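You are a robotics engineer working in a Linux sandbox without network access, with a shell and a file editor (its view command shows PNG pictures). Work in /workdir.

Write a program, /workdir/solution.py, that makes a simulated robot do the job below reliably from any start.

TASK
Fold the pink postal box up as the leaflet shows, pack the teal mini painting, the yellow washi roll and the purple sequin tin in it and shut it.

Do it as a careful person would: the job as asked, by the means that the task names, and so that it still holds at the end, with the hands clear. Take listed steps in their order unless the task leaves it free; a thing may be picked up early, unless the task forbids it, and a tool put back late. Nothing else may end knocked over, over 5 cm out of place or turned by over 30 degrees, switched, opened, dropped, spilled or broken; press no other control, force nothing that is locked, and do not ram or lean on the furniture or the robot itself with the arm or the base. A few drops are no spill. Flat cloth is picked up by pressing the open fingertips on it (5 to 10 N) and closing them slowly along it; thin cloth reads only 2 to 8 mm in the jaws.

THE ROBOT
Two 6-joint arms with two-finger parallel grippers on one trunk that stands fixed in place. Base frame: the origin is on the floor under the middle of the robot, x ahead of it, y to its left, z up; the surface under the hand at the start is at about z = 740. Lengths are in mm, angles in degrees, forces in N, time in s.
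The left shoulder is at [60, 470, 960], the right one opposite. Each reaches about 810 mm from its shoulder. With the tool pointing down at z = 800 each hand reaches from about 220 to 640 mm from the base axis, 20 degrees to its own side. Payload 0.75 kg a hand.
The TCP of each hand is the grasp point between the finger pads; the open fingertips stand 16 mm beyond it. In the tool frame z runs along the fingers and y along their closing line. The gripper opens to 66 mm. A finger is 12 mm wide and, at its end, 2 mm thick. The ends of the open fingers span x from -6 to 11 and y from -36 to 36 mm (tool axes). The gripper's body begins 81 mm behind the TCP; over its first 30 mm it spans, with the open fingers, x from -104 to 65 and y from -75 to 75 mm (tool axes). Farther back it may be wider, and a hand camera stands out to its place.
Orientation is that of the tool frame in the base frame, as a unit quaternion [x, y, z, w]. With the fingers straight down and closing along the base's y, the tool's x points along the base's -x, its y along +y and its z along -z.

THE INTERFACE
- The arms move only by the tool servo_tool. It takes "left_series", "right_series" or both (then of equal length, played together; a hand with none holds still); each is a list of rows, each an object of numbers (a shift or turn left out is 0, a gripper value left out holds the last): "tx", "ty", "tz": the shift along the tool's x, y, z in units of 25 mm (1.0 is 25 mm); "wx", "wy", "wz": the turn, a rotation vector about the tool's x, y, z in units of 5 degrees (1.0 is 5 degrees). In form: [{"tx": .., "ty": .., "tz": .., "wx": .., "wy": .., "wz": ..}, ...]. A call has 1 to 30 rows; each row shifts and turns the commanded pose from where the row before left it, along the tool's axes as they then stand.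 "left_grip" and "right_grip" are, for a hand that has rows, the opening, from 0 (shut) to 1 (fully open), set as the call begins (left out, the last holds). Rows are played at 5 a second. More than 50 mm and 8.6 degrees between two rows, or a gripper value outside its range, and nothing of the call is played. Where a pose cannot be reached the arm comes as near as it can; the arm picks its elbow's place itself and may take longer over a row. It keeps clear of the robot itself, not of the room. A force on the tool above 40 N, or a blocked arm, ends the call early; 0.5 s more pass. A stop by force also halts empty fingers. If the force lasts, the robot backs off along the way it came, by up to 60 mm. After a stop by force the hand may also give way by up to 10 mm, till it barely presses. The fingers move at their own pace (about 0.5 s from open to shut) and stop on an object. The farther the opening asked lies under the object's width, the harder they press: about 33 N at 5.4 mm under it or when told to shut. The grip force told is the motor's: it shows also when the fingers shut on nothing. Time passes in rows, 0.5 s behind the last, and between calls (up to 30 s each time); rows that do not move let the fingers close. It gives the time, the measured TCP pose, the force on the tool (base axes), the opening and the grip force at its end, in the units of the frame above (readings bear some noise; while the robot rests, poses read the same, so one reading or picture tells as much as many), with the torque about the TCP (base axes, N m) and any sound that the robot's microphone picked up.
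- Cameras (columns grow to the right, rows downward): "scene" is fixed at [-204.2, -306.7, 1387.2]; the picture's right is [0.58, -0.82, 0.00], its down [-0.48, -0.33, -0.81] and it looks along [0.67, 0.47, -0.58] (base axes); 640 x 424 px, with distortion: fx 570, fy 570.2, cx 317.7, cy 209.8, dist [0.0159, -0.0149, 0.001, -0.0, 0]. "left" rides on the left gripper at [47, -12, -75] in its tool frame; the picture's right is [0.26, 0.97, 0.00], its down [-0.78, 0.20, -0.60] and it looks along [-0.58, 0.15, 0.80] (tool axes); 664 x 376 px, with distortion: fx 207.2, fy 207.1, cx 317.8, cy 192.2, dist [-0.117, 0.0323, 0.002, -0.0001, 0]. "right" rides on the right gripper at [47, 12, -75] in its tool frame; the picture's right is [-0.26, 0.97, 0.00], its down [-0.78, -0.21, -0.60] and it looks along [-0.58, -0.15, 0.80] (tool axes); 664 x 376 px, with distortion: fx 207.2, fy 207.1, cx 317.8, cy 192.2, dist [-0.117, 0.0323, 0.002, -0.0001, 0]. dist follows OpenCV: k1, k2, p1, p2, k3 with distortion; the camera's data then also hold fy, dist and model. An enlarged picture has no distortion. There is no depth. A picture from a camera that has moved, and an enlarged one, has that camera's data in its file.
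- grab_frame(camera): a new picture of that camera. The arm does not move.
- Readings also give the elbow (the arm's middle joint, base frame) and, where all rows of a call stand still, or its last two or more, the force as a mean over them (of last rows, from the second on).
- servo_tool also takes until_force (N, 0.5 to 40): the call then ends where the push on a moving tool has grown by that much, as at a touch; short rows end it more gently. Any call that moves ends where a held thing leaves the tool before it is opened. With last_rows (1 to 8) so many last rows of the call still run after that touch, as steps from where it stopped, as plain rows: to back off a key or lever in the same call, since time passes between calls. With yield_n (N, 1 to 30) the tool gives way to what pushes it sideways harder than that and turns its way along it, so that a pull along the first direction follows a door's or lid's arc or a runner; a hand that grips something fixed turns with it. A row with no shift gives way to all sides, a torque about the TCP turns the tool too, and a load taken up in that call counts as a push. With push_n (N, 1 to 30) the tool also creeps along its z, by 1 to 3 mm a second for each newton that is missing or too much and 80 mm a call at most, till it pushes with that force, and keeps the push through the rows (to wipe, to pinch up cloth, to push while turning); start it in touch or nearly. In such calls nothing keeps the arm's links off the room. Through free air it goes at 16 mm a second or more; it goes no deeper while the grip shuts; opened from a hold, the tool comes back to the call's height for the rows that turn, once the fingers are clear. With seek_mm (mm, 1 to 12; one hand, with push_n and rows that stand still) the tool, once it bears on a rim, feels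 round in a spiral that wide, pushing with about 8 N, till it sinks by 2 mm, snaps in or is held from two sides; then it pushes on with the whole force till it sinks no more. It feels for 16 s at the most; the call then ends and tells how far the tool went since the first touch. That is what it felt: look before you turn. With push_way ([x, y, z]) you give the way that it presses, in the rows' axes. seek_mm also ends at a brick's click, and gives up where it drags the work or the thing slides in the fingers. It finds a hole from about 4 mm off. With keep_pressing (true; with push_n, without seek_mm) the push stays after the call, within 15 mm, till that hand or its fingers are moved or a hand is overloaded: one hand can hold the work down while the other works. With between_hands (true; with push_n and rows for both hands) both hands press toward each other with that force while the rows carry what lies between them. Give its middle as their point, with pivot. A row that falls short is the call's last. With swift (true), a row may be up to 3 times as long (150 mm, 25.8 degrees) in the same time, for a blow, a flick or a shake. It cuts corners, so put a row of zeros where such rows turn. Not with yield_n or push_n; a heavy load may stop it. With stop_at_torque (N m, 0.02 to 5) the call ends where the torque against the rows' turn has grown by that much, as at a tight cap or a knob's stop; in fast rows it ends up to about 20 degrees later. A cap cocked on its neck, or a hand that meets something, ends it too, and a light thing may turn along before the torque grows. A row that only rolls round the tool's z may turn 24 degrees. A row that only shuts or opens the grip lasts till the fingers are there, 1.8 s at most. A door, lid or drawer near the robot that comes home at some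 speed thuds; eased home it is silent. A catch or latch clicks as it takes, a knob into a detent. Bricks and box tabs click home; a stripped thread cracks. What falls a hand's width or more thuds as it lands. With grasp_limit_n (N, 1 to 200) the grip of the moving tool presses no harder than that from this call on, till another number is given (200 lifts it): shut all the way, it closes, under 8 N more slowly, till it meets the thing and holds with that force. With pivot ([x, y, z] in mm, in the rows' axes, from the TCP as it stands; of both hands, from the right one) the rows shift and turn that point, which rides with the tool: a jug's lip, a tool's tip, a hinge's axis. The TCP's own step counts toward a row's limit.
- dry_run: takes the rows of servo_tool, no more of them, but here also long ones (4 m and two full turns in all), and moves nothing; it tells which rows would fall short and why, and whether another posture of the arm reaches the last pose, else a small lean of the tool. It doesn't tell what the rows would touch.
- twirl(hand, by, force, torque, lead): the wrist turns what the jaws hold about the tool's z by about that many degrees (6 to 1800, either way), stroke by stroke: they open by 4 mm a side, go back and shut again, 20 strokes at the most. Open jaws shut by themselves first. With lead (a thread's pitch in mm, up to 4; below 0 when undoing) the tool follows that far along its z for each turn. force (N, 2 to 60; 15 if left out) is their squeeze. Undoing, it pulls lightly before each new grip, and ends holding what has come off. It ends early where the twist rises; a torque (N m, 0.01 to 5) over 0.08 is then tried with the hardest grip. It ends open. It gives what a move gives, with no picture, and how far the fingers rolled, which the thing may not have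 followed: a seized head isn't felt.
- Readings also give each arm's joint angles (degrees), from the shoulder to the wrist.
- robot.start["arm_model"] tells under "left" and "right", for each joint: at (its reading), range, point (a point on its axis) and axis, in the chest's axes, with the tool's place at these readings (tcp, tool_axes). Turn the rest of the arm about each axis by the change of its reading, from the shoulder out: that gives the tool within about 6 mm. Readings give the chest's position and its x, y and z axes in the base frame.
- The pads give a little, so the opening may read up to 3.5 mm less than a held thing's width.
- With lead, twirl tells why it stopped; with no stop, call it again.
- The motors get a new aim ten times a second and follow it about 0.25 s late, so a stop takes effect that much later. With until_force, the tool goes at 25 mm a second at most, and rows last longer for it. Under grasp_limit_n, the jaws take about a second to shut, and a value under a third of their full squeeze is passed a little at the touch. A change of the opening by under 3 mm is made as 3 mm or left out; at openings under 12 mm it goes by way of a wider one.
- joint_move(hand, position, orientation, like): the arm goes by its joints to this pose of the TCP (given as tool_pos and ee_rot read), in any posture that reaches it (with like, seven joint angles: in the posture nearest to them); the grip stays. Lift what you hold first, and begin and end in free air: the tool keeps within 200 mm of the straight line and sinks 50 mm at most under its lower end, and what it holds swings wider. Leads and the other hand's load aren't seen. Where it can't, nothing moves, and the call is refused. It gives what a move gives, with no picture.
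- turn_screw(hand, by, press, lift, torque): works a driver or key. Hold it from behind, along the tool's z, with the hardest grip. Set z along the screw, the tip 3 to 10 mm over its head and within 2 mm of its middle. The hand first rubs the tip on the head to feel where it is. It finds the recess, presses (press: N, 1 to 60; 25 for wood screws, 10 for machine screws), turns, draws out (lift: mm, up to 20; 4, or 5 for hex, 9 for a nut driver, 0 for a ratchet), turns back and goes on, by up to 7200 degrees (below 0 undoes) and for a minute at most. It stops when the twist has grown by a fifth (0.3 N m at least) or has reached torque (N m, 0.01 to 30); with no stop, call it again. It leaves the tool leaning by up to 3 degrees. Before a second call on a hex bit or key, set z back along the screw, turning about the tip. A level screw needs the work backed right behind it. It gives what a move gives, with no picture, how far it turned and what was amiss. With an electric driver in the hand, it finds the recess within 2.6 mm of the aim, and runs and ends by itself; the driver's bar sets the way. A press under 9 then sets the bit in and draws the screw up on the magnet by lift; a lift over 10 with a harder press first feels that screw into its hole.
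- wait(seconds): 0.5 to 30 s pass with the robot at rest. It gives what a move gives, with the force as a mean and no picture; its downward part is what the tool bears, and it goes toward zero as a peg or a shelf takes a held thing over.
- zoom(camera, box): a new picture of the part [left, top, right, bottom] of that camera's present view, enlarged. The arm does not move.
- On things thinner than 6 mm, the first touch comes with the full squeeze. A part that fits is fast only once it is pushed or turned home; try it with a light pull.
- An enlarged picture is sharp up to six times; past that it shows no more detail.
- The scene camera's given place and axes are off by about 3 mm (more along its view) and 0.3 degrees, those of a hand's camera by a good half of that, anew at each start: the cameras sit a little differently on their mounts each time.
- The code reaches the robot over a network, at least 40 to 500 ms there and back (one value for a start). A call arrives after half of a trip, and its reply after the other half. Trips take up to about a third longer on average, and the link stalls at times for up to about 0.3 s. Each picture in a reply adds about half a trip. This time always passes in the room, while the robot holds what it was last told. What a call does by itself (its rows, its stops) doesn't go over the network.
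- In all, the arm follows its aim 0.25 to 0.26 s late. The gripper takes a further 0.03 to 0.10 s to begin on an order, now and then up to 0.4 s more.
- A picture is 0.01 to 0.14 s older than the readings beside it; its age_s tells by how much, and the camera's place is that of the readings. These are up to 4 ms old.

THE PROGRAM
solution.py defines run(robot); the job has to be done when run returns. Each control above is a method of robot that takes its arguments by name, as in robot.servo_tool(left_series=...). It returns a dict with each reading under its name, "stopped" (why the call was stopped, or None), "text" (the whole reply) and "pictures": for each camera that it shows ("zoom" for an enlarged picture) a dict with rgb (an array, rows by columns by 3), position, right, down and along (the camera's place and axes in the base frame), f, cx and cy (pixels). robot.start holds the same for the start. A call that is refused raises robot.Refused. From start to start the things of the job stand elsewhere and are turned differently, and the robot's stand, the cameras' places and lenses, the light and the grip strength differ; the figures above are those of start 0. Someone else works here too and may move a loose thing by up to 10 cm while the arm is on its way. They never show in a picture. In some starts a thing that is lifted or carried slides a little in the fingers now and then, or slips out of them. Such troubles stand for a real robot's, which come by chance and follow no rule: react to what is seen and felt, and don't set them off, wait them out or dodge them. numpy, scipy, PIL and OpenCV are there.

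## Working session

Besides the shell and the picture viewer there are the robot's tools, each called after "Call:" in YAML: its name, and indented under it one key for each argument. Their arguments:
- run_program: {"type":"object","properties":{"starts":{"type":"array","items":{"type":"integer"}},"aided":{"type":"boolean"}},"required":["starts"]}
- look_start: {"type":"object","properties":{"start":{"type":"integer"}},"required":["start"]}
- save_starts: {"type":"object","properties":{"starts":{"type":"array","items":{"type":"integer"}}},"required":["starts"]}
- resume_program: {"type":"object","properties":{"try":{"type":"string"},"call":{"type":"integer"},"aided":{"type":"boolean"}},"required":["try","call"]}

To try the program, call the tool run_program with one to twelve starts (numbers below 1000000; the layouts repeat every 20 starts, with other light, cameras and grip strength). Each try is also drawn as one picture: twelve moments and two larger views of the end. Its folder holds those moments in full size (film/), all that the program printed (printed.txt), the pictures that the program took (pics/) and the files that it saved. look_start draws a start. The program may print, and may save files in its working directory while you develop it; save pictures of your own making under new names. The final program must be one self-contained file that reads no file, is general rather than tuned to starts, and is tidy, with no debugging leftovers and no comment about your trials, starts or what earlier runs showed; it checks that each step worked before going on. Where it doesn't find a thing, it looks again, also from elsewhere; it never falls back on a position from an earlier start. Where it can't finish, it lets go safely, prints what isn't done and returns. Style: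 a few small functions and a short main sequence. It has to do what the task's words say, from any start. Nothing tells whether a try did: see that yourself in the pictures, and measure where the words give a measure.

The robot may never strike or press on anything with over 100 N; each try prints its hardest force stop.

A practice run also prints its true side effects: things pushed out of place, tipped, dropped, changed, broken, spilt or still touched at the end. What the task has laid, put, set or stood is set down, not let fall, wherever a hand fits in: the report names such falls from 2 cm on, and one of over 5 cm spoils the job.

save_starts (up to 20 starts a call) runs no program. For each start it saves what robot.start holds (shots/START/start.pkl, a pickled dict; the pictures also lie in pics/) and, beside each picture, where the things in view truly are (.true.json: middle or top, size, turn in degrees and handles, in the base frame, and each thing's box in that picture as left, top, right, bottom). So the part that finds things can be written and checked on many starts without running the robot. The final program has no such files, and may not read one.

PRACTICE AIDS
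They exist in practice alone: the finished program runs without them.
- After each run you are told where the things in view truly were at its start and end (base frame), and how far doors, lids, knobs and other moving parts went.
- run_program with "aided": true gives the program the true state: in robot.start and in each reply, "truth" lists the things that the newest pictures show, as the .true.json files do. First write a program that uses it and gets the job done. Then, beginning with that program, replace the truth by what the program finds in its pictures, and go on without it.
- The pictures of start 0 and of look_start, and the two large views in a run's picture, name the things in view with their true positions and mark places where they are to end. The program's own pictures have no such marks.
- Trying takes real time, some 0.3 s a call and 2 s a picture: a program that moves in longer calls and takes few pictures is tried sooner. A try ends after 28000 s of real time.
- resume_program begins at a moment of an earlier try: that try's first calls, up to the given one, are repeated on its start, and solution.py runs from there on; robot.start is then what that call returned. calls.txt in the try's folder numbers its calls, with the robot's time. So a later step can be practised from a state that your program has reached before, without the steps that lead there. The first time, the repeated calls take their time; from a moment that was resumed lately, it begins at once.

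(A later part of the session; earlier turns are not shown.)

```bash
cd /workdir/dev && ls -la && wc -l *.py && cat mk.sh && cat a_math.py b_arm.py
```

```text
total 1272
drwxr-xr-x 2 agent agent    4096 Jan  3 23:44 .
drwxr-xr-x 8 agent agent    4096 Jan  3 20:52 ..
-rw-r--r-- 1 agent agent    4048 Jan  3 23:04 a_math.py
-rw-r--r-- 1 agent agent    6524 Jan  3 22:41 b_arm.py
-rw-r--r-- 1 agent agent    4081 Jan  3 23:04 c_rig.py
-rw-r--r-- 1 agent agent 1002031 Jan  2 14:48 cal.pkl
-rw-r--r-- 1 agent agent    3017 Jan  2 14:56 d_cam.py
-rw-r--r-- 1 agent agent    7425 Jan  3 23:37 dbg.py
-rw-r--r-- 1 agent agent     175 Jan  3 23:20 dry.py
-rw-r--r-- 1 agent agent     407 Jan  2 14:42 e1.py
-rw-r--r-- 1 agent agent    1358 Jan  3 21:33 e10.py
-rw-r--r-- 1 agent agent     891 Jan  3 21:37 e11.py
-rw-r--r-- 1 agent agent    1038 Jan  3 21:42 e12.py
-rw-r--r-- 1 agent agent     906 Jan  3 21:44 e13.py
-rw-r--r-- 1 agent agent     819 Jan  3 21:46 e14.py
-rw-r--r-- 1 agent agent     736 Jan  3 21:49 e15.py
-rw-r--r-- 1 agent agent    1134 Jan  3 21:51 e16.py
-rw-r--r-- 1 agent agent     985 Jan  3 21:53 e17.py
-rw-r--r-- 1 agent agent    1207 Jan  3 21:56 e18.py
-rw-r--r-- 1 agent agent    1244 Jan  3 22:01 e19.py
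-rw-r--r-- 1 agent agent    1437 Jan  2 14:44 e2.py
-rw-r--r-- 1 agent agent     953 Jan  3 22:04 e20.py
-rw-r--r-- 1 agent agent     591 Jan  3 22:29 e21.py
-rw-r--r-- 1 agent agent     898 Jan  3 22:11 e22.py
-rw-r--r-- 1 agent agent     763 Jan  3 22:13 e23.py
-rw-r--r-- 1 agent agent     530 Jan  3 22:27 e24.py
-rw-r--r-- 1 agent agent     374 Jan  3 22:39 e25.py
-rw-r--r-- 1 agent agent     565 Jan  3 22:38 e26.py
-rw-r--r-- 1 agent agent     270 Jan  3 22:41 e27.py
-rw-r--r-- 1 agent agent      72 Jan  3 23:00 e28.py
-rw-r--r-- 1 agent agent     743 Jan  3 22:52 e29.py
-rw-r--r-- 1 agent agent    1015 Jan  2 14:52 e3.py
-rw-r--r-- 1 agent agent    1840 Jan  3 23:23 e30.py
-rw-r--r-- 1 agent agent    2084 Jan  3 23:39 e31.py
-rw-r--r-- 1 agent agent     699 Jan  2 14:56 e4.py
-rw-r--r-- 1 agent agent    1482 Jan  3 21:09 e5.py
-rw-r--r-- 1 agent agent    2106 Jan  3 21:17 e6.py
-rw-r--r-- 1 agent agent    1702 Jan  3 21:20 e7.py
-rw-r--r-- 1 agent agent    1989 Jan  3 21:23 e8.py
-rw-r--r-- 1 agent agent     826 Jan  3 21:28 e9.py
-rw-r--r-- 1 agent agent    5354 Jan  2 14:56 e_blank.py
-rw-r--r-- 1 agent agent    3215 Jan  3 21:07 f_cal.py
-rw-r--r-- 1 agent agent    5031 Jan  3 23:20 fake.py
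-rw-r--r-- 1 agent agent    3583 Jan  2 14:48 fit0.py
-rw-r--r-- 1 agent agent    3437 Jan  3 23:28 g_box.py
-rw-r--r-- 1 agent agent    5868 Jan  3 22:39 h_fold.py
-rw-r--r-- 1 agent agent    4366 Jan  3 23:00 i_tray.py
-rw-r--r-- 1 agent agent    1265 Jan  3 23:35 j_lid.py
-rw-r--r-- 1 agent agent    1537 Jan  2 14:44 kin.py
-rw-r--r-- 1 agent agent     216 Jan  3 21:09 ld.py
-rw-r--r-- 1 agent agent    2840 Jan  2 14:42 lib0.py
-rwxr-xr-x 1 agent agent     210 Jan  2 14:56 mk.sh
-rw-r--r-- 1 agent agent    1086 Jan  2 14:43 t1.py
-rw-r--r-- 1 agent agent    1204 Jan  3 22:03 t10.py
-rw-r--r-- 1 agent agent     811 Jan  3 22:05 t11.py
-rw-r--r-- 1 agent agent     675 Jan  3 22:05 t12.py
-rw-r--r-- 1 agent agent     609 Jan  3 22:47 t13.py
-rw-r--r-- 1 agent agent     769 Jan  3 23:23 t14.py
-rw-r--r-- 1 agent agent    1105 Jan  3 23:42 t15.py
-rw-r--r-- 1 agent agent    1636 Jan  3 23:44 t16.py
-rw-r--r-- 1 agent agent     783 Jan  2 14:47 t2.py
-rw-r--r-- 1 agent agent    1126 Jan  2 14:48 t3.py
-rw-r--r-- 1 agent agent    2773 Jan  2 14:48 t4.py
-rw-r--r-- 1 agent agent    1509 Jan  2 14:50 t5.py
-rw-r--r-- 1 agent agent    1567 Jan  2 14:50 t6.py
-rw-r--r-- 1 agent agent    1177 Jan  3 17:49 t7.py
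-rw-r--r-- 1 agent agent     813 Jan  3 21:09 t8.py
-rw-r--r-- 1 agent agent     971 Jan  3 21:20 t9.py
   121 a_math.py
   123 b_arm.py
    83 c_rig.py
    58 d_cam.py
   119 dbg.py
     3 dry.py
    10 e1.py
    21 e10.py
    16 e11.py
    18 e12.py
    14 e13.py
    10 e14.py
    15 e15.py
    18 e16.py
    15 e17.py
    17 e18.py
    18 e19.py
    24 e2.py
    16 e20.py
    12 e21.py
    15 e22.py
    14 e23.py
    13 e24.py
     8 e25.py
     9 e26.py
     6 e27.py
     3 e28.py
    13 e29.py
    17 e3.py
    30 e30.py
    25 e31.py
    14 e4.py
    20 e5.py
    30 e6.py
    24 e7.py
    34 e8.py
    15 e9.py
   106 e_blank.py
    62 f_cal.py
    80 fake.py
    60 fit0.py
    67 g_box.py
    93 h_fold.py
    78 i_tray.py
    35 j_lid.py
    27 kin.py
     2 ld.py
    53 lib0.py
    19 t1.py
    25 t10.py
    17 t11.py
    12 t12.py
    12 t13.py
    14 t14.py
    13 t15.py
    16 t16.py
    12 t2.py
    17 t3.py
    46 t4.py
    30 t5.py
    22 t6.py
    20 t7.py
    12 t8.py
    14 t9.py
  1985 total
#!/bin/bash
cd /workdir/dev; cat a_math.py b_arm.py c_rig.py d_cam.py e_blank.py f_cal.py $(ls g_*.py h_*.py i_*.py j_*.py k_*.py 2>/dev/null) dbg.py "$@" > ../solution.py; python3 -m py_compile ../solution.py
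"""Folds the pink postal box, packs the three things in it and shuts it."""
import re

import cv2
import numpy as np
from scipy.optimize import least_squares
from scipy.spatial.transform import Rotation

X, Y, Z = np.eye(3)


class Failed(Exception):
    """A step could not be done."""


# ---------------------------------------------------------------- geometry

def V(*values):
    return np.array(values, float)


def unit(v):
    return np.asarray(v, float) / np.linalg.norm(v)


def cos(deg):
    return np.cos(np.radians(deg))


def sin(deg):
    return np.sin(np.radians(deg))


def Rx(a):
    return np.array([[1, 0, 0], [0, cos(a), -sin(a)], [0, sin(a), cos(a)]])


def Ry(a):
    return np.array([[cos(a), 0, sin(a)], [0, 1, 0], [-sin(a), 0, cos(a)]])


def Rz(a):
    return np.array([[cos(a), -sin(a), 0], [sin(a), cos(a), 0], [0, 0, 1]])


def turn(vector):
    """The rotation matrix of a rotation vector in degrees."""
    return cv2.Rodrigues(np.radians(np.asarray(vector, float)))[0]


def turn_of(R):
    return np.degrees(Rotation.from_matrix(R).as_rotvec())


def between(a, b, step, swing):
    """Poses from a (left out) to b, at most step mm and swing degrees apart."""
    w = turn_of(a[1].T @ b[1])
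    n = int(max(1, np.ceil(np.linalg.norm(b[0] - a[0]) / step), np.ceil(np.linalg.norm(w) / swing)))
    return [(a[0] + (b[0] - a[0]) * k / n, a[1] @ turn(w * k / n)) for k in range(1, n + 1)]


DOWN = np.diag([-1.0, 1.0, -1.0])

# -------------------------------------------------------------- kinematics

SHOULDER = {"left": V(60, 470, 960), "right": V(60, -470, 960)}
UPPER_ARM, FOREARM, HAND, TIP = V(60, 0, 300), 300.0, 199.7, 16.0
JOINT_LOW, JOINT_HIGH = V(-175, -104, 2, -175, -105, -175), V(175, 70, 178, 175, 126, 175)


def links(hand, q):
    """Elbow, wrist, TCP and tool axes at the joint angles q."""
    upper = Rz(q[0]) @ Ry(q[1])
    fore = upper @ Ry(q[2])
    R = fore @ Rz(q[3]) @ Ry(q[4]) @ Rz(q[5])
    elbow = SHOULDER[hand] + upper @ UPPER_ARM
    wrist = elbow + FOREARM * fore[:, 2]
    return elbow, wrist, wrist + HAND * R[:, 2], R


def forward(hand, q):
    return links(hand, q)[2:]


def inverse(hand, p, R, like=None):
    """Joint angles (elbow up) for a TCP pose; out of reach, those of the stretched arm."""
    d = p - HAND * R[:, 2] - SHOULDER[hand]
    upper, bend = np.linalg.norm(UPPER_ARM), np.degrees(np.arctan2(UPPER_ARM[0], UPPER_ARM[2]))
    span = min(np.linalg.norm(d), upper + FOREARM - 0.01)
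    base = np.degrees(np.arctan2(d[1], d[0]))
    elbow = np.degrees(np.arccos((span ** 2 - upper ** 2 - FOREARM ** 2) / (2 * upper * FOREARM)))
    lift = np.degrees(np.arccos(unit(d)[2]) - np.arccos((span ** 2 + upper ** 2 - FOREARM ** 2) / (2 * span * upper)))
    M = (Rz(base) @ Ry(lift + elbow)).T @ R
    roll, pitch, spin = np.degrees([np.arctan2(M[1, 2], M[0, 2]), np.arccos(np.clip(M[2, 2], -1, 1)),
                                    np.arctan2(M[2, 1], -M[2, 0])])
    q = V(base, lift - bend, elbow + bend, roll, pitch, spin)
    if like is None:
        return q
    flipped = V(*q[:3], roll % 360 - 180, -pitch, spin % 360 - 180)
    return min(q, flipped, key=lambda c: np.abs(c - like).sum())


def weight_on(hand, q):
    """Rough torque (N m) of the arm's own weight at each joint."""
    elbow, wrist, _, R = links(hand, q)
    out = V(cos(q[0]), sin(q[0]), 0)
    tool = 0.9 * 9.81e-3 * (R @ V(-8, 0, 85))
    fore = (Rz(q[0]) @ Ry(q[1] + q[2]))
    at_elbow = (tool + 1.3 * 9.81e-3 * (wrist - elbow)) @ out
    at_shoulder = at_elbow + 2.1 * 9.81e-3 * (elbow - SHOULDER[hand]) @ out
    moment = V(-tool[1], tool[0], 0)
    return V(0, at_shoulder, at_elbow, moment @ fore[:, 2], moment @ (fore @ Rz(q[3]))[:, 1], 0)


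def push_torques(hand, q, force):
    """Torque (N m) at each joint while the fingertips push with this force."""
    def work(q):
        p, R = forward(hand, q)
        return (p + TIP * R[:, 2]) @ force / 1000

    return (V(*[work(q + 0.01 * step) for step in np.eye(6)]) - work(q)) / np.radians(0.01) if any(force) else np.zeros(6)


# -------------------------------------------------------------------- arms

# Errors of the readings: joint zeros, joint scales, sag under weight, base shift, base tilt, camera mount.
ERROR_MEAN = np.r_[np.zeros(6), -0.4, -0.6, -0.45, 0, 0, 0, 0, 0, -0.18, -0.2, -0.1, 0, np.zeros(11)]
ERROR_SPREAD = np.r_[2, 2, 2, 4, 4, 4, [0.3] * 6, 0.01, 0.05, 0.08, 0.2, 0.2, 0.01, 10, 10, 5, 0.2, 0.2,
                     [1.5] * 3, [0.2] * 3]
MID_POSTURE = {"left": V(-40, 25, 100, 0, 55, -40), "right": V(55, 40, 75, 0, 55, 55)}
FRICTION = V(0.15, 1.1, 0.55, 0.25, 0.25, 0.25)
STIFFNESS = V(130, 200, 240, 60, 100, 30)


class Arm:
    """One arm: maps readings to true poses, and true poses to commands that make up for joint friction."""

    def __init__(self, name):
        self.name = name
        self.error = ERROR_MEAN.copy()
        self.q = None
        self.command = None
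        self.lean = np.zeros(6)
        self.lags = []
        self.lag_fit = np.column_stack([np.zeros(6), np.zeros(6), FRICTION, np.zeros(6)])
        self.mid_weight = weight_on(name, MID_POSTURE[name])

    def read(self, reply):
        self.read_pose = (V(*reply[self.name + "_tool_pos"]),
                          Rotation.from_quat(reply[self.name + "_ee_rot"]).as_matrix())
        like = np.delete(V(*reply[self.name + "_joint angles"]), 2)
        if self.name == "left":
            like *= V(-1, 1, 1, -1, 1, -1)
        self.q = inverse(self.name, *self.read_pose, like)
        self.width = reply[self.name + "_width"]
        self.force = V(*reply[self.name + "_contact_force"])

    def joint_error(self, q, error):
        return (error[:6] + error[6:12] * (q - MID_POSTURE[self.name]) / 100
                + error[12:18] * (weight_on(self.name, q) - self.mid_weight))

    def true_pose(self, q=None, error=None):
        """The fingertips' true place and the tool's true axes at the readings q."""
        q = self.q if q is None else q
        error = self.error if error is None else error
        p, R = forward(self.name, q + self.joint_error(q, error))
        tilt, shoulder = turn([*error[21:23], 0]), SHOULDER[self.name]
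        return shoulder + error[18:21] + tilt @ (p + TIP * R[:, 2] - shoulder), tilt @ R

    def joints_for(self, pose, like=None):
        """The readings at which the fingertips truly have this pose."""
        tilt, shoulder = turn([*self.error[21:23], 0]), SHOULDER[self.name]
        R = tilt.T @ pose[1]
        q = inverse(self.name, shoulder + tilt.T @ (pose[0] - shoulder - self.error[18:21]) - TIP * R[:, 2], R, like)
        return q - self.joint_error(q - self.joint_error(q, self.error), self.error)

    def margin(self, poses):
        """The least angle that any joint has left to its end on a path; the stretched elbow counts as an end."""
        q, least = None, np.inf
        for pose in poses:
            q = self.joints_for(pose, q)
            least = min(least, *(q - JOINT_LOW), *(JOINT_HIGH - q), q[2] - 14)
        return least

    def lag_terms(self, q, lean):
        load = weight_on(self.name, q) - self.mid_weight
        return np.column_stack([np.ones(6), load, lean, lean * load * V(0, 1, 1, 0, 0, 0)])

    def lag(self, q, lean):
        """By how much each joint trails its command when it was last driven the way of lean."""
        return np.sum(self.lag_fit * self.lag_terms(q, lean), axis=1)

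    def learn_lag(self, before):
        """Refits the lag after a move through free air, trusting recent moves most."""
        lag = inverse(self.name, *self.command, self.q) - self.q
        slid = (np.abs(self.lean) > 0.99) & (np.abs(self.q - before) > 0.08)
        self.lags = self.lags[-60:] + [(self.lag_terms(self.q, self.lean), lag, slid, self.q)]
        terms, lags, used, places = (np.array(column) for column in zip(*self.lags))
        weights = used / (0.08 + 0.004 * np.abs(places - self.q).max(axis=1))[:, None]
        for j in range(6):
            prior = 1 / V(0.5, 0.15, 0.3 * FRICTION[j] + 0.05, 0.05)
            A = np.vstack([terms[:, j] * weights[:, j, None], np.diag(prior)])
            b = np.r_[lags[:, j] * weights[:, j], prior * V(0, 0, FRICTION[j], 0)]
            self.lag_fit[j] = np.linalg.lstsq(A, b, rcond=None)[0]

    def rows(self, poses, press=0, way=-Z):
        """Servo rows that take the fingertips through these true poses, pressing down with press newtons."""
        rows, at = [], self.q
        for pose, force in zip(poses, np.broadcast_to(press, len(poses))):
            q = self.joints_for(pose, at)
            drive = np.abs(q - at) > 0.04
            torque = push_torques(self.name, q, force * way)
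            self.lean = np.where(drive, np.sign(q - at), np.where(np.abs(torque) > 0.3, np.sign(torque), self.lean))
            at = np.where(drive, q, at)
            aim = forward(self.name, q + self.lag(q, self.lean) + np.degrees(torque / STIFFNESS))
            for p, R in between(self.command, aim, 48, 8.4):
                shift, spin = self.command[1].T @ (p - self.command[0]), turn_of(self.command[1].T @ R)
                rows.append(dict(zip(("tx", "ty", "tz", "wx", "wy", "wz"), map(float, [*shift / 25, *spin / 5]))))
                self.command = p, R
        return rows

    def true_view(self, view, q=None, error=None):
        """A hand camera's view with the camera where it truly is."""
        q = self.q if q is None else q
        error = self.error if error is None else error
        (read_p, read_R), (tip, R) = forward(self.name, q), self.true_pose(q, error)
        mount = read_R.T @ (view.place - read_p) - TIP * Z + error[23:26]
        return view.at(tip + R @ mount, R @ turn(error[26:29]) @ read_R.T @ view.axes)

    def calibrate(self, sightings):
        """Fits the reading errors to (readings, view as told, view as it truly was, covariance) tuples."""
        floor = np.diag(V(0.4, 0.4, 0.4, 0.1, 0.1, 0.1) ** 2)
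        weights = [np.linalg.inv(np.linalg.cholesky(cov + floor)) for *_, cov in sightings]

        def misfit(error):
            parts = [(error - ERROR_MEAN) / ERROR_SPREAD]
            for (q, told, real, _), weight in zip(sightings, weights):
                view = self.true_view(told, q, error)
                parts.append(weight @ np.r_[view.place - real.place, turn_of(view.axes @ real.axes.T)])
            return np.concatenate(parts)

        fit = least_squares(misfit, self.error, loss="soft_l1", f_scale=2.0, x_scale=ERROR_SPREAD)
        self.error = fit.x
        return np.sqrt(np.mean(fit.fun[len(fit.x):] ** 2))
```

```bash
cd /workdir/dev && cat c_rig.py d_cam.py
```

```text
class Rig:
    """The robot, moved in true poses."""

    def __init__(self, robot):
        self.robot = robot
        self.arms = {name: Arm(name) for name in SHOULDER}
        self.note(robot.start)

    def note(self, reply):
        self.reply = reply
        for arm in self.arms.values():
            arm.read(reply)
        return reply

    def pose(self, hand):
        return self.arms[hand].true_pose()

    def swing(self, hand, pose):
        """A move by the joints through free air, after which the commanded pose is known exactly."""
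        arm = self.arms[hand]
        p, R = forward(hand, arm.joints_for(pose))
        self.note(self.robot.joint_move(hand=hand, position=list(map(float, p)),
                                        orientation=list(map(float, Rotation.from_matrix(R).as_quat()))))
        arm.command = p, R

    def play(self, paths, free=True, press=0, way=-Z, width=None, slips=3, **options):
        """Runs the hands through their lists of poses together, and goes on where the jaws lose their load."""
        if width is not None:
            options.update({hand + "_grip": min(1.0, width / 66) for hand in paths})
        before = {hand: self.arms[hand].q for hand in paths}
        rows = {hand: self.arms[hand].rows(poses, press, way) for hand, poses in paths.items()}
        count = max(map(len, rows.values()))
        for first in range(0, count, 30):
            series = {hand + "_series": (r + [{}] * (count - len(r)))[first:first + 30] for hand, r in rows.items()}
            self.note(self.robot.servo_tool(**series, **options))
            if self.reply["stopped"]:
                for hand in paths:
                    self.arms[hand].command = self.arms[hand].read_pose
                if "left the tool" not in self.reply["stopped"] or not slips:
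                    raise Failed(self.reply["stopped"])
                done = (first + int(re.search(r"\d+", self.reply["stopped"] + " 1").group()) - 1) / count
                rest = {hand: poses[int(done * len(poses)):] for hand, poses in paths.items()}
                return self.play(rest, False, np.ravel(press)[int(done * np.size(press)):], way, None, slips - 1, **options)
            if "out of reach" in self.reply["text"]:
                raise Failed("a pose was out of reach")
        if free:
            for hand in paths:
                self.arms[hand].learn_lag(before[hand])

    def move(self, hand, *poses, step=20, swing=6, **options):
        """Straight lines through the poses."""
        path = [self.pose(hand)]
        for pose in poses:
            path += between(path[-1], pose, step, swing)
        self.play({hand: path[1:]}, **options)

    def travel(self, hand, pose, height=880, **options):
        """Rises to a clear height, goes over by the joints and comes down to the pose."""
        arm, (here, R) = self.arms[hand], self.pose(hand)
        first, last = (V(*here[:2], max(here[2], height)), R), (V(*pose[0][:2], max(pose[0][2], height)), pose[1])
        a, b = arm.joints_for(first, arm.q), arm.joints_for(last)
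        count = int(max(np.abs(b - a).sum() / 10, np.linalg.norm(last[0] - first[0]) / 35)) + 1
        over = [(first[0] + s * (last[0] - first[0]), arm.true_pose(a + s * (b - a))[1])
                for s in np.linspace(0, 1, count + 1)[1:]]
        self.play({hand: between((here, R), first, 25, 8) + over + between(last, pose, 20, 8)}, **options)

    def settle(self, hand, pose, within=0.8):
        """Repeats a pose till the fingertips are there."""
        for _ in range(4):
            if np.linalg.norm(self.pose(hand)[0] - pose[0]) < within:
                break
            self.move(hand, pose)

    def grip(self, hand, width, **options):
        self.note(self.robot.servo_tool(**{hand + "_series": [{}] * 2, hand + "_grip": min(1.0, width / 66)}, **options))

    def picture(self, camera):
        return self.robot.grab_frame(camera=camera)["pictures"][camera]

    def zoom(self, camera, box):
        return self.robot.zoom(camera=camera, box=[int(b) for b in box])["pictures"]["zoom"]


# ---------------------------------------------------------------- pictures

class View:
    """A picture with its camera's pose."""

    def __init__(self, data):
        self.data, self.rgb = data, data["rgb"]
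        self.place = V(*data["position"])
        self.axes = np.column_stack([data["right"], data["down"], data["along"]])
        self.focal, self.centre = V(data["f"], data.get("fy") or data["f"]), V(data["cx"], data["cy"])
        self.dist = np.zeros(5) if data.get("dist") is None else V(*data["dist"])
        self.maps = {}

    def at(self, place, axes):
        """The same picture with another pose of the camera."""
        other = View(self.data)
        other.place, other.axes, other.maps = place, axes, self.maps
        return other

    def nudged(self, x):
        return self.at(self.place + x[:3], turn(x[3:6]) @ self.axes)

    def project(self, points):
        """Pixels of points; NaN for points far outside the field of view."""
        d = (np.asarray(points, float) - self.place) @ self.axes
        depth = np.where(np.linalg.norm(d, axis=-1) < 2.6 * d[..., 2], d[..., 2], np.nan)
        x, y = d[..., 0] / depth, d[..., 1] / depth
        k1, k2, p1, p2, k3 = self.dist
        r2 = x * x + y * y
        gain = 1 + r2 * (k1 + r2 * (k2 + r2 * k3))
        return self.centre + self.focal * np.stack([x * gain + 2 * p1 * x * y + p2 * (r2 + 2 * x * x),
                                                    y * gain + p1 * (r2 + 2 * y * y) + 2 * p2 * x * y], -1)

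    def map(self, name):
        """Per-pixel measures: 'pink', 'board' and 'robot' (0 or 1), 'red' (red less green) and 'light'."""
        if not self.maps:
            r, g, b = cv2.GaussianBlur(self.rgb.astype(np.float32), (0, 0), 0.7).transpose(2, 0, 1)
            total = r + g + b + 10
            pink = ((r - g) / total > 0.06) & ((b - g) / total > -0.03) & ((b - r) / total < 0.03) & (total > 150)
            dark = cv2.morphologyEx(((total < 200) & ~pink).astype(np.uint8), cv2.MORPH_OPEN, np.ones((6, 6)))
            robot = cv2.dilate(dark, np.ones((3, 3))) > 0
            board = ((r - g) / total < 0.02) & ~robot
            self.maps.update(pink=pink.astype(np.float32), board=board.astype(np.float32),
                             robot=robot.astype(np.float32), red=np.where(robot, np.float32("nan"), r - g),
                             light=np.where(robot, np.float32("nan"), np.log(total)))
        return self.maps[name]


def sample(image, pixels):
    """The image's values at these pixels; NaN outside it."""
    flat = np.nan_to_num(pixels.reshape(-1, 2), nan=-99).astype(np.float32)
    if not len(flat):
        return np.zeros(pixels.shape[:-1] + image.shape[2:], np.float32)
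    grid = np.vstack([flat, np.zeros((-len(flat) % 512, 2), np.float32)]).reshape(-1, 512, 2)
    values = cv2.remap(image, grid[..., 0], grid[..., 1], cv2.INTER_LINEAR, borderValue=(np.nan,) * 4)
    return values.reshape(-1, *image.shape[2:])[:len(flat)].reshape(pixels.shape[:-1] + image.shape[2:])
```

```bash
cd /workdir/dev && cat e_blank.py f_cal.py g_box.py
```

```text
# ----------------------------------------------------------- the flat blank

# Box frame: origin in the middle of the floor panel, on the board; x away from the robot, y toward the lid.
BOARD_Z, CARD = 748.0, 3.0
HALF_OUTLINE = [
    [(0, -211), (22, -211), (24, -214), (54.5, -214), (56.5, -211), (65.8, -211), (69, -137.5), (73, -137.5),
     (73, -126)],
    [(77, -123.2), (129.5, -123.2), (139.5, -103.3), (139.5, -63.7), (141.3, -63.7), (141.3, 63.7), (139.5, 63.7),
     (139.5, 103.3), (129.5, 123.2), (77, 123.2)],
    [(71.5, 126), (71.5, 137.2), (67.8, 137.2), (67.8, 143.7), (79, 146), (92.5, 154), (104, 167), (117, 186),
     (129, 211.5), (129, 229.2), (67.8, 253.3), (67.8, 260.2), (62.3, 260.2), (50.7, 322), (0, 322)]]


def blank_outline():
    """Points on the flat blank's rim and the outward directions there."""
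    points, normals = [], []
    for run in HALF_OUTLINE:
        for a, b in zip(run, run[1:]):
            a, b = V(*a, CARD), V(*b, CARD)
            length = np.linalg.norm(b - a)
            for s in np.linspace(2.5, length - 2.5, int(length / 4)) if length > 9 else []:
                for mirror in (V(1, 1, 1), V(-1, 1, 1)):
                    points.append((a + (b - a) * s / length) * mirror)
                    normals.append(np.cross((b - a) / length, Z) * mirror)
    return np.array(points), np.array(normals)


RIM, RIM_OUT = blank_outline()


def placed(points, spot):
    """Box-frame points in the base frame, for the box at spot = (x, y, yaw)."""
    return np.asarray(points, float) @ Rz(spot[2]).T + V(spot[0], spot[1], BOARD_Z)


def rim_score(view, spot):
    """How many rim points have pink inside and board outside."""
    inside = sample(view.map("pink"), view.project(placed(RIM - 8 * RIM_OUT, spot)))
    outside = sample(view.map("board"), view.project(placed(RIM + 8 * RIM_OUT, spot)))
    return np.nansum(inside * outside)


def rim_edges(view, spot, reach):
    """Finds the rim within reach pixels of where it should be: (rim points, their pixels, pixel normals)."""
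    here = view.project(placed(RIM, spot))
    along = view.project(placed(RIM + np.cross(Z, RIM_OUT), spot)) - here
    normal = along[:, ::-1] * V(1, -1) / np.linalg.norm(along, axis=1)[:, None]
    normal *= np.sign(np.sum(normal * (view.project(placed(RIM + RIM_OUT, spot)) - here), axis=1))[:, None]
    steps = np.arange(-reach - 2, reach + 2.1, 0.5)
    profile = sample(view.map("red"), here[:, None] + steps[None, :, None] * normal[:, None])
    fall = np.nan_to_num(profile[:, :-4] - profile[:, 4:])
    peak, row = fall[:, 1:-1].argmax(axis=1) + 1, np.arange(len(here))
    a, b, c = fall[row, peak - 1], fall[row, peak], fall[row, peak + 1]
    found = here + (steps[peak + 2] + 0.25 * (a - c) / np.minimum(a - 2 * b + c, -1e-3))[:, None] * normal
    good = ((b > 8) & (a > 0) & (c > 0) & (sample(view.map("pink"), found - 3 * normal) > 0.5)
            & (sample(view.map("board"), found + 5 * normal) > 0.5))
    return RIM[good], found[good], normal[good]


def fit_rim(model, x, spread, reaches=(14, 8, 5, 3, 3)):
    """Fits x, where model(x) gives views and a spot, to the rim; returns x and its covariance, or None."""
    for reach in reaches:
        views, spot = model(x)
        edges = [rim_edges(view, spot, reach) for view in views]
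        if sum(len(e[0]) for e in edges) < 40:
            return None

        def misfit(x):
            views, spot = model(x)
            return np.nan_to_num(np.concatenate(
                [np.sum((view.project(placed(points, spot)) - found) * normal, axis=1)
                 for view, (points, found, normal) in zip(views, edges)] + [x / spread]))

        fit = least_squares(misfit, x, loss="cauchy", f_scale=max(0.5, reach / 8))
        x = fit.x
    if np.mean(np.abs(fit.fun) < 1.2) < 0.7:
        return None
    return x, 0.25 * np.linalg.inv(fit.jac.T @ fit.jac)


def rough_spot(views):
    """The flat blank's place, from its outline laid over a top view."""
    xs, ys = np.arange(60, 820, 4.0), np.arange(-400, 800, 4.0)
    ground = np.stack([*np.meshgrid(xs, ys, indexing="ij"), np.full((len(xs), len(ys)), BOARD_Z + CARD)], -1)
    top = sum(np.nan_to_num(sample(view.map("pink") - view.map("board"), view.project(ground))) for view in views)
    half = np.vstack(HALF_OUTLINE)
    shape = np.column_stack([np.vstack([half, half[::-1] * V(-1, 1)]), np.zeros(2 * len(half))])
    best = (-np.inf, None)
    for yaw in np.arange(-20, 20.1, 1.0):
        mask = np.zeros((121, 191), np.float32)
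        cv2.fillPoly(mask, [np.round((shape @ Rz(yaw).T)[:, 1::-1] / 4 + (95, 60)).astype(np.int32)], 1.0)
        pattern = 2 * mask - cv2.dilate(mask, np.ones((11, 11)))
        match = cv2.filter2D(top.astype(np.float32), -1, pattern, borderType=cv2.BORDER_CONSTANT)
        i, j = np.unravel_index(match.argmax(), match.shape)
        best = max(best, (match[i, j], (xs[i], ys[j], yaw)))
    return V(*best[1])


def camera_fix(view, spot):
    """The shift and turn that put a hand camera where the blank's rim shows it to be."""
    guesses = [np.r_[0, 0, 0, view.axes @ V(a, b, c)]
               for a in range(-8, 9, 1) for b in range(-8, 9, 1) for c in (-4, 0, 4)]
    start = max(guesses, key=lambda x: rim_score(view.nudged(x), spot))
    return fit_rim(lambda x: ([view.nudged(x)], spot), start, V(30, 30, 30, 10, 10, 10))


# ------------------------------------------------------------- calibration

REST = {"left": (V(270, 490, 1080), DOWN), "right": (V(270, -400, 1080), DOWN)}


def pointing(heading, tilt, spin=0.0):
    """Tool axes: straight down and turned by spin, then tilted so that the fingers point toward heading."""
    return turn(tilt * V(sin(heading), -cos(heading), 0)) @ Rz(spin) @ DOWN


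def reachable(hand, pose, margin=6):
    q = inverse(hand, pose[0] - TIP * pose[1][:, 2], pose[1])
    return np.all(q > JOINT_LOW + margin) and np.all(q < JOINT_HIGH - margin) and q[2] > 30 and q[4] > 15


def find_blank(rig):
    """The blank's spot as the scene camera sees it, and the correction that fits that camera to the blank."""
    scene = View(rig.picture("scene"))
    rough = rough_spot([scene])
    fit = fit_rim(lambda x: ([scene], rough + x), np.zeros(3), V(30, 30, 10), (6, 4, 3))
    if fit is None:
        raise Failed("the flat box was not found")
    spot = rough + fit[0]
    corners = scene.project(placed([(x, y, 0) for x in (-150, 150) for y in (-220, 330)], spot))
    low, high = np.maximum(corners.min(axis=0), 0), np.minimum(corners.max(axis=0), scene.rgb.shape[1::-1])
    close = View(rig.zoom("scene", [*low, *high]))
    fit = fit_rim(lambda x: ([scene.nudged(x), close.nudged(x)], spot), np.zeros(6), V(3, 3, 3, 0.3, 0.3, 0.3), (4, 3))
    return spot, np.zeros(6) if fit is None else fit[0]


SURVEY = {"left": [(-70, 200, 110, -90, 10, -10), (20, 150, 80, -20, 15, -80), (30, 40, 80, -30, 20, -20),
                   (-40, -60, 90, -90, 35, -60), (-100, -60, 80, -80, 20, 30), (-110, 60, 100, -120, 30, -100),
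                   (-60, 60, 130, -70, 0, 50), (0, -100, 90, -70, 30, 0), (-30, 230, 80, -90, 30, -120)],
          "right": [(-70, -220, 110, 90, 15, 0), (10, -230, 80, 60, 30, 80), (-100, -150, 90, 90, 25, -20),
                    (-30, -150, 90, 90, 45, 120), (-40, -130, 110, 50, 25, 50), (-110, -200, 70, 110, 30, 60),
                    (20, -190, 100, 30, 35, 130), (-30, -80, 80, 80, 35, 10), (-100, 20, 90, 90, 40, 70)]}


def calibrate(rig, hand, spot):
    """Looks at the blank from several postures and works out where the hand truly is."""
    arm, sightings = rig.arms[hand], []
    for x, y, z, heading, tilt, spin in SURVEY[hand]:
        tip, R = placed((x, y, z), spot), pointing(heading, tilt, spin)
        nearer = unit((SHOULDER[hand] - tip) * V(1, 1, 0))
        tip[0] = max(tip[0], 310)
        pose = next(((tip + s * nearer, R) for s in range(0, 120, 10) if reachable(hand, (tip + s * nearer, R))), None)
        if pose is None:
            continue
        rig.move(hand, pose, step=30, swing=8)
        told = View(rig.picture(hand))
        view = arm.true_view(told)
        fix = camera_fix(view, spot)
        if fix is not None:
            sightings.append((arm.q, told, view.nudged(fix[0]), fix[1]))
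            if len(sightings) == 2:
                arm.calibrate(sightings)
    if len(sightings) < 5:
        raise Failed("the %s hand could not be calibrated" % hand)
    print(hand, len(sightings), arm.calibrate(sightings), arm.error)
    rig.move(hand, (rig.pose(hand)[0] + 100 * Z, rig.pose(hand)[1]), REST[hand], step=30, swing=8)


# ----------------------------------------------------------------- the box

def panel_table():
    """Each panel's parent, a point of its crease, the way it extends from there, and its outline, all lying flat."""
    def band(y0, x0, y1, x1):
        return [(-x0, y0), (x0, y0), (x1, y1), (-x1, y1)]

    panels = {"floor": (None, (0, -66.5), Y, band(-66.5, 71.5, 66.5, 71.5)),
              "front": ("floor", (0, -66.5), -Y, band(-66.5, 73, -136.5, 73)),
              "top": ("front", (0, -136.5), -Y, band(-136.5, 69, -143.5, 69)),
              "inner": ("top", (0, -143.5), -Y, band(-143.5, 69, -211, 65.8)),
              "back": ("floor", (0, 66.5), Y, band(66.5, 71.5, 137.2, 71.5)),
              "lid": ("back", (0, 137.2), Y, band(137.2, 67.8, 260.2, 67.8)),
              "flap": ("lid", (0, 260.2), Y, band(260.2, 62.3, 322, 50.7))}
    for side, s in (("near", -1), ("far", 1)):
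        panels[side + " side"] = ("floor", (71.5 * s, 0), s * X, [(y * s, x) for x, y in band(71.5, 63.7, 141.3, 63.7)])
        panels[side + " wing"] = ("lid", (67.5 * s, 0), s * X, [(x * s, y) for x, y in np.roll(HALF_OUTLINE[2][3:11], 1, 0)])
        for end, e in ((" front ear", -1), (" back ear", 1)):
            outline = [(74.7, 63.5), (139.5, 63.5), (139.5, 103.3), (129.5, 123.2), (74.7, 123.2)]
            panels[side + end] = (side + " side", (0, 63.5 * e), e * Y, [(x * s, y * e) for x, y in outline])
    return panels


PANELS = panel_table()


class Box:
    """Where the box is and how far each crease is folded."""

    def __init__(self, spot, angles=None):
        self.spot, self.angles = V(*spot), {**dict.fromkeys(PANELS, 0.0), **(angles or {})}

    def folded(self, angles):
        return Box(self.spot, {**self.angles, **angles})

    def frame(self, name):
        """Shift and turn that take a panel's flat box coordinates to the base frame."""
        parent, crease, out, _ = PANELS[name]
        shift, R = self.frame(parent) if parent else (V(*self.spot[:2], BOARD_Z), Rz(self.spot[2]))
        crease, fold = V(*crease, CARD / 2), turn(self.angles[name] * V(out[1], -out[0], 0))
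        return shift + R @ (crease - fold @ crease), R @ fold

    def at(self, point, name="floor"):
        shift, R = self.frame(name)
        return np.asarray(point, float) @ R.T + shift

    def pose(self, point, R, finger=(0, 0, 0), name="floor"):
        """The hand's pose that puts a point of the tool (from between the fingertips) at a point of the box frame."""
        R = Rz(self.spot[2]) @ R
        return self.at(point, name) - R @ V(*finger), R

    def local(self, pose, finger=(0, 0, 0)):
        return (pose[0] + pose[1] @ V(*finger) - self.at((0, 0, 0))) @ Rz(self.spot[2])

    def pinch(self, name, point, toward, face=1, back=0.0):
        """The hand's pose with the fingertips on both faces of a panel at a point, pointing along it as told."""
        R = self.frame(name)[1]
        y, z = face * R[:, 2], R @ unit(toward)
        return self.at((*point, CARD / 2)[:3], name) - back * z, np.column_stack([np.cross(y, z), y, z])

    def toward(self, angles, step=6):
        """The box's states on the way to these fold angles."""
        count = int(max(abs(angles[name] - self.angles[name]) for name in angles) / step) + 1
        return [self.folded({name: self.angles[name] + (angles[name] - self.angles[name]) * k / count for name in angles})
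                for k in range(1, count + 1)]
```

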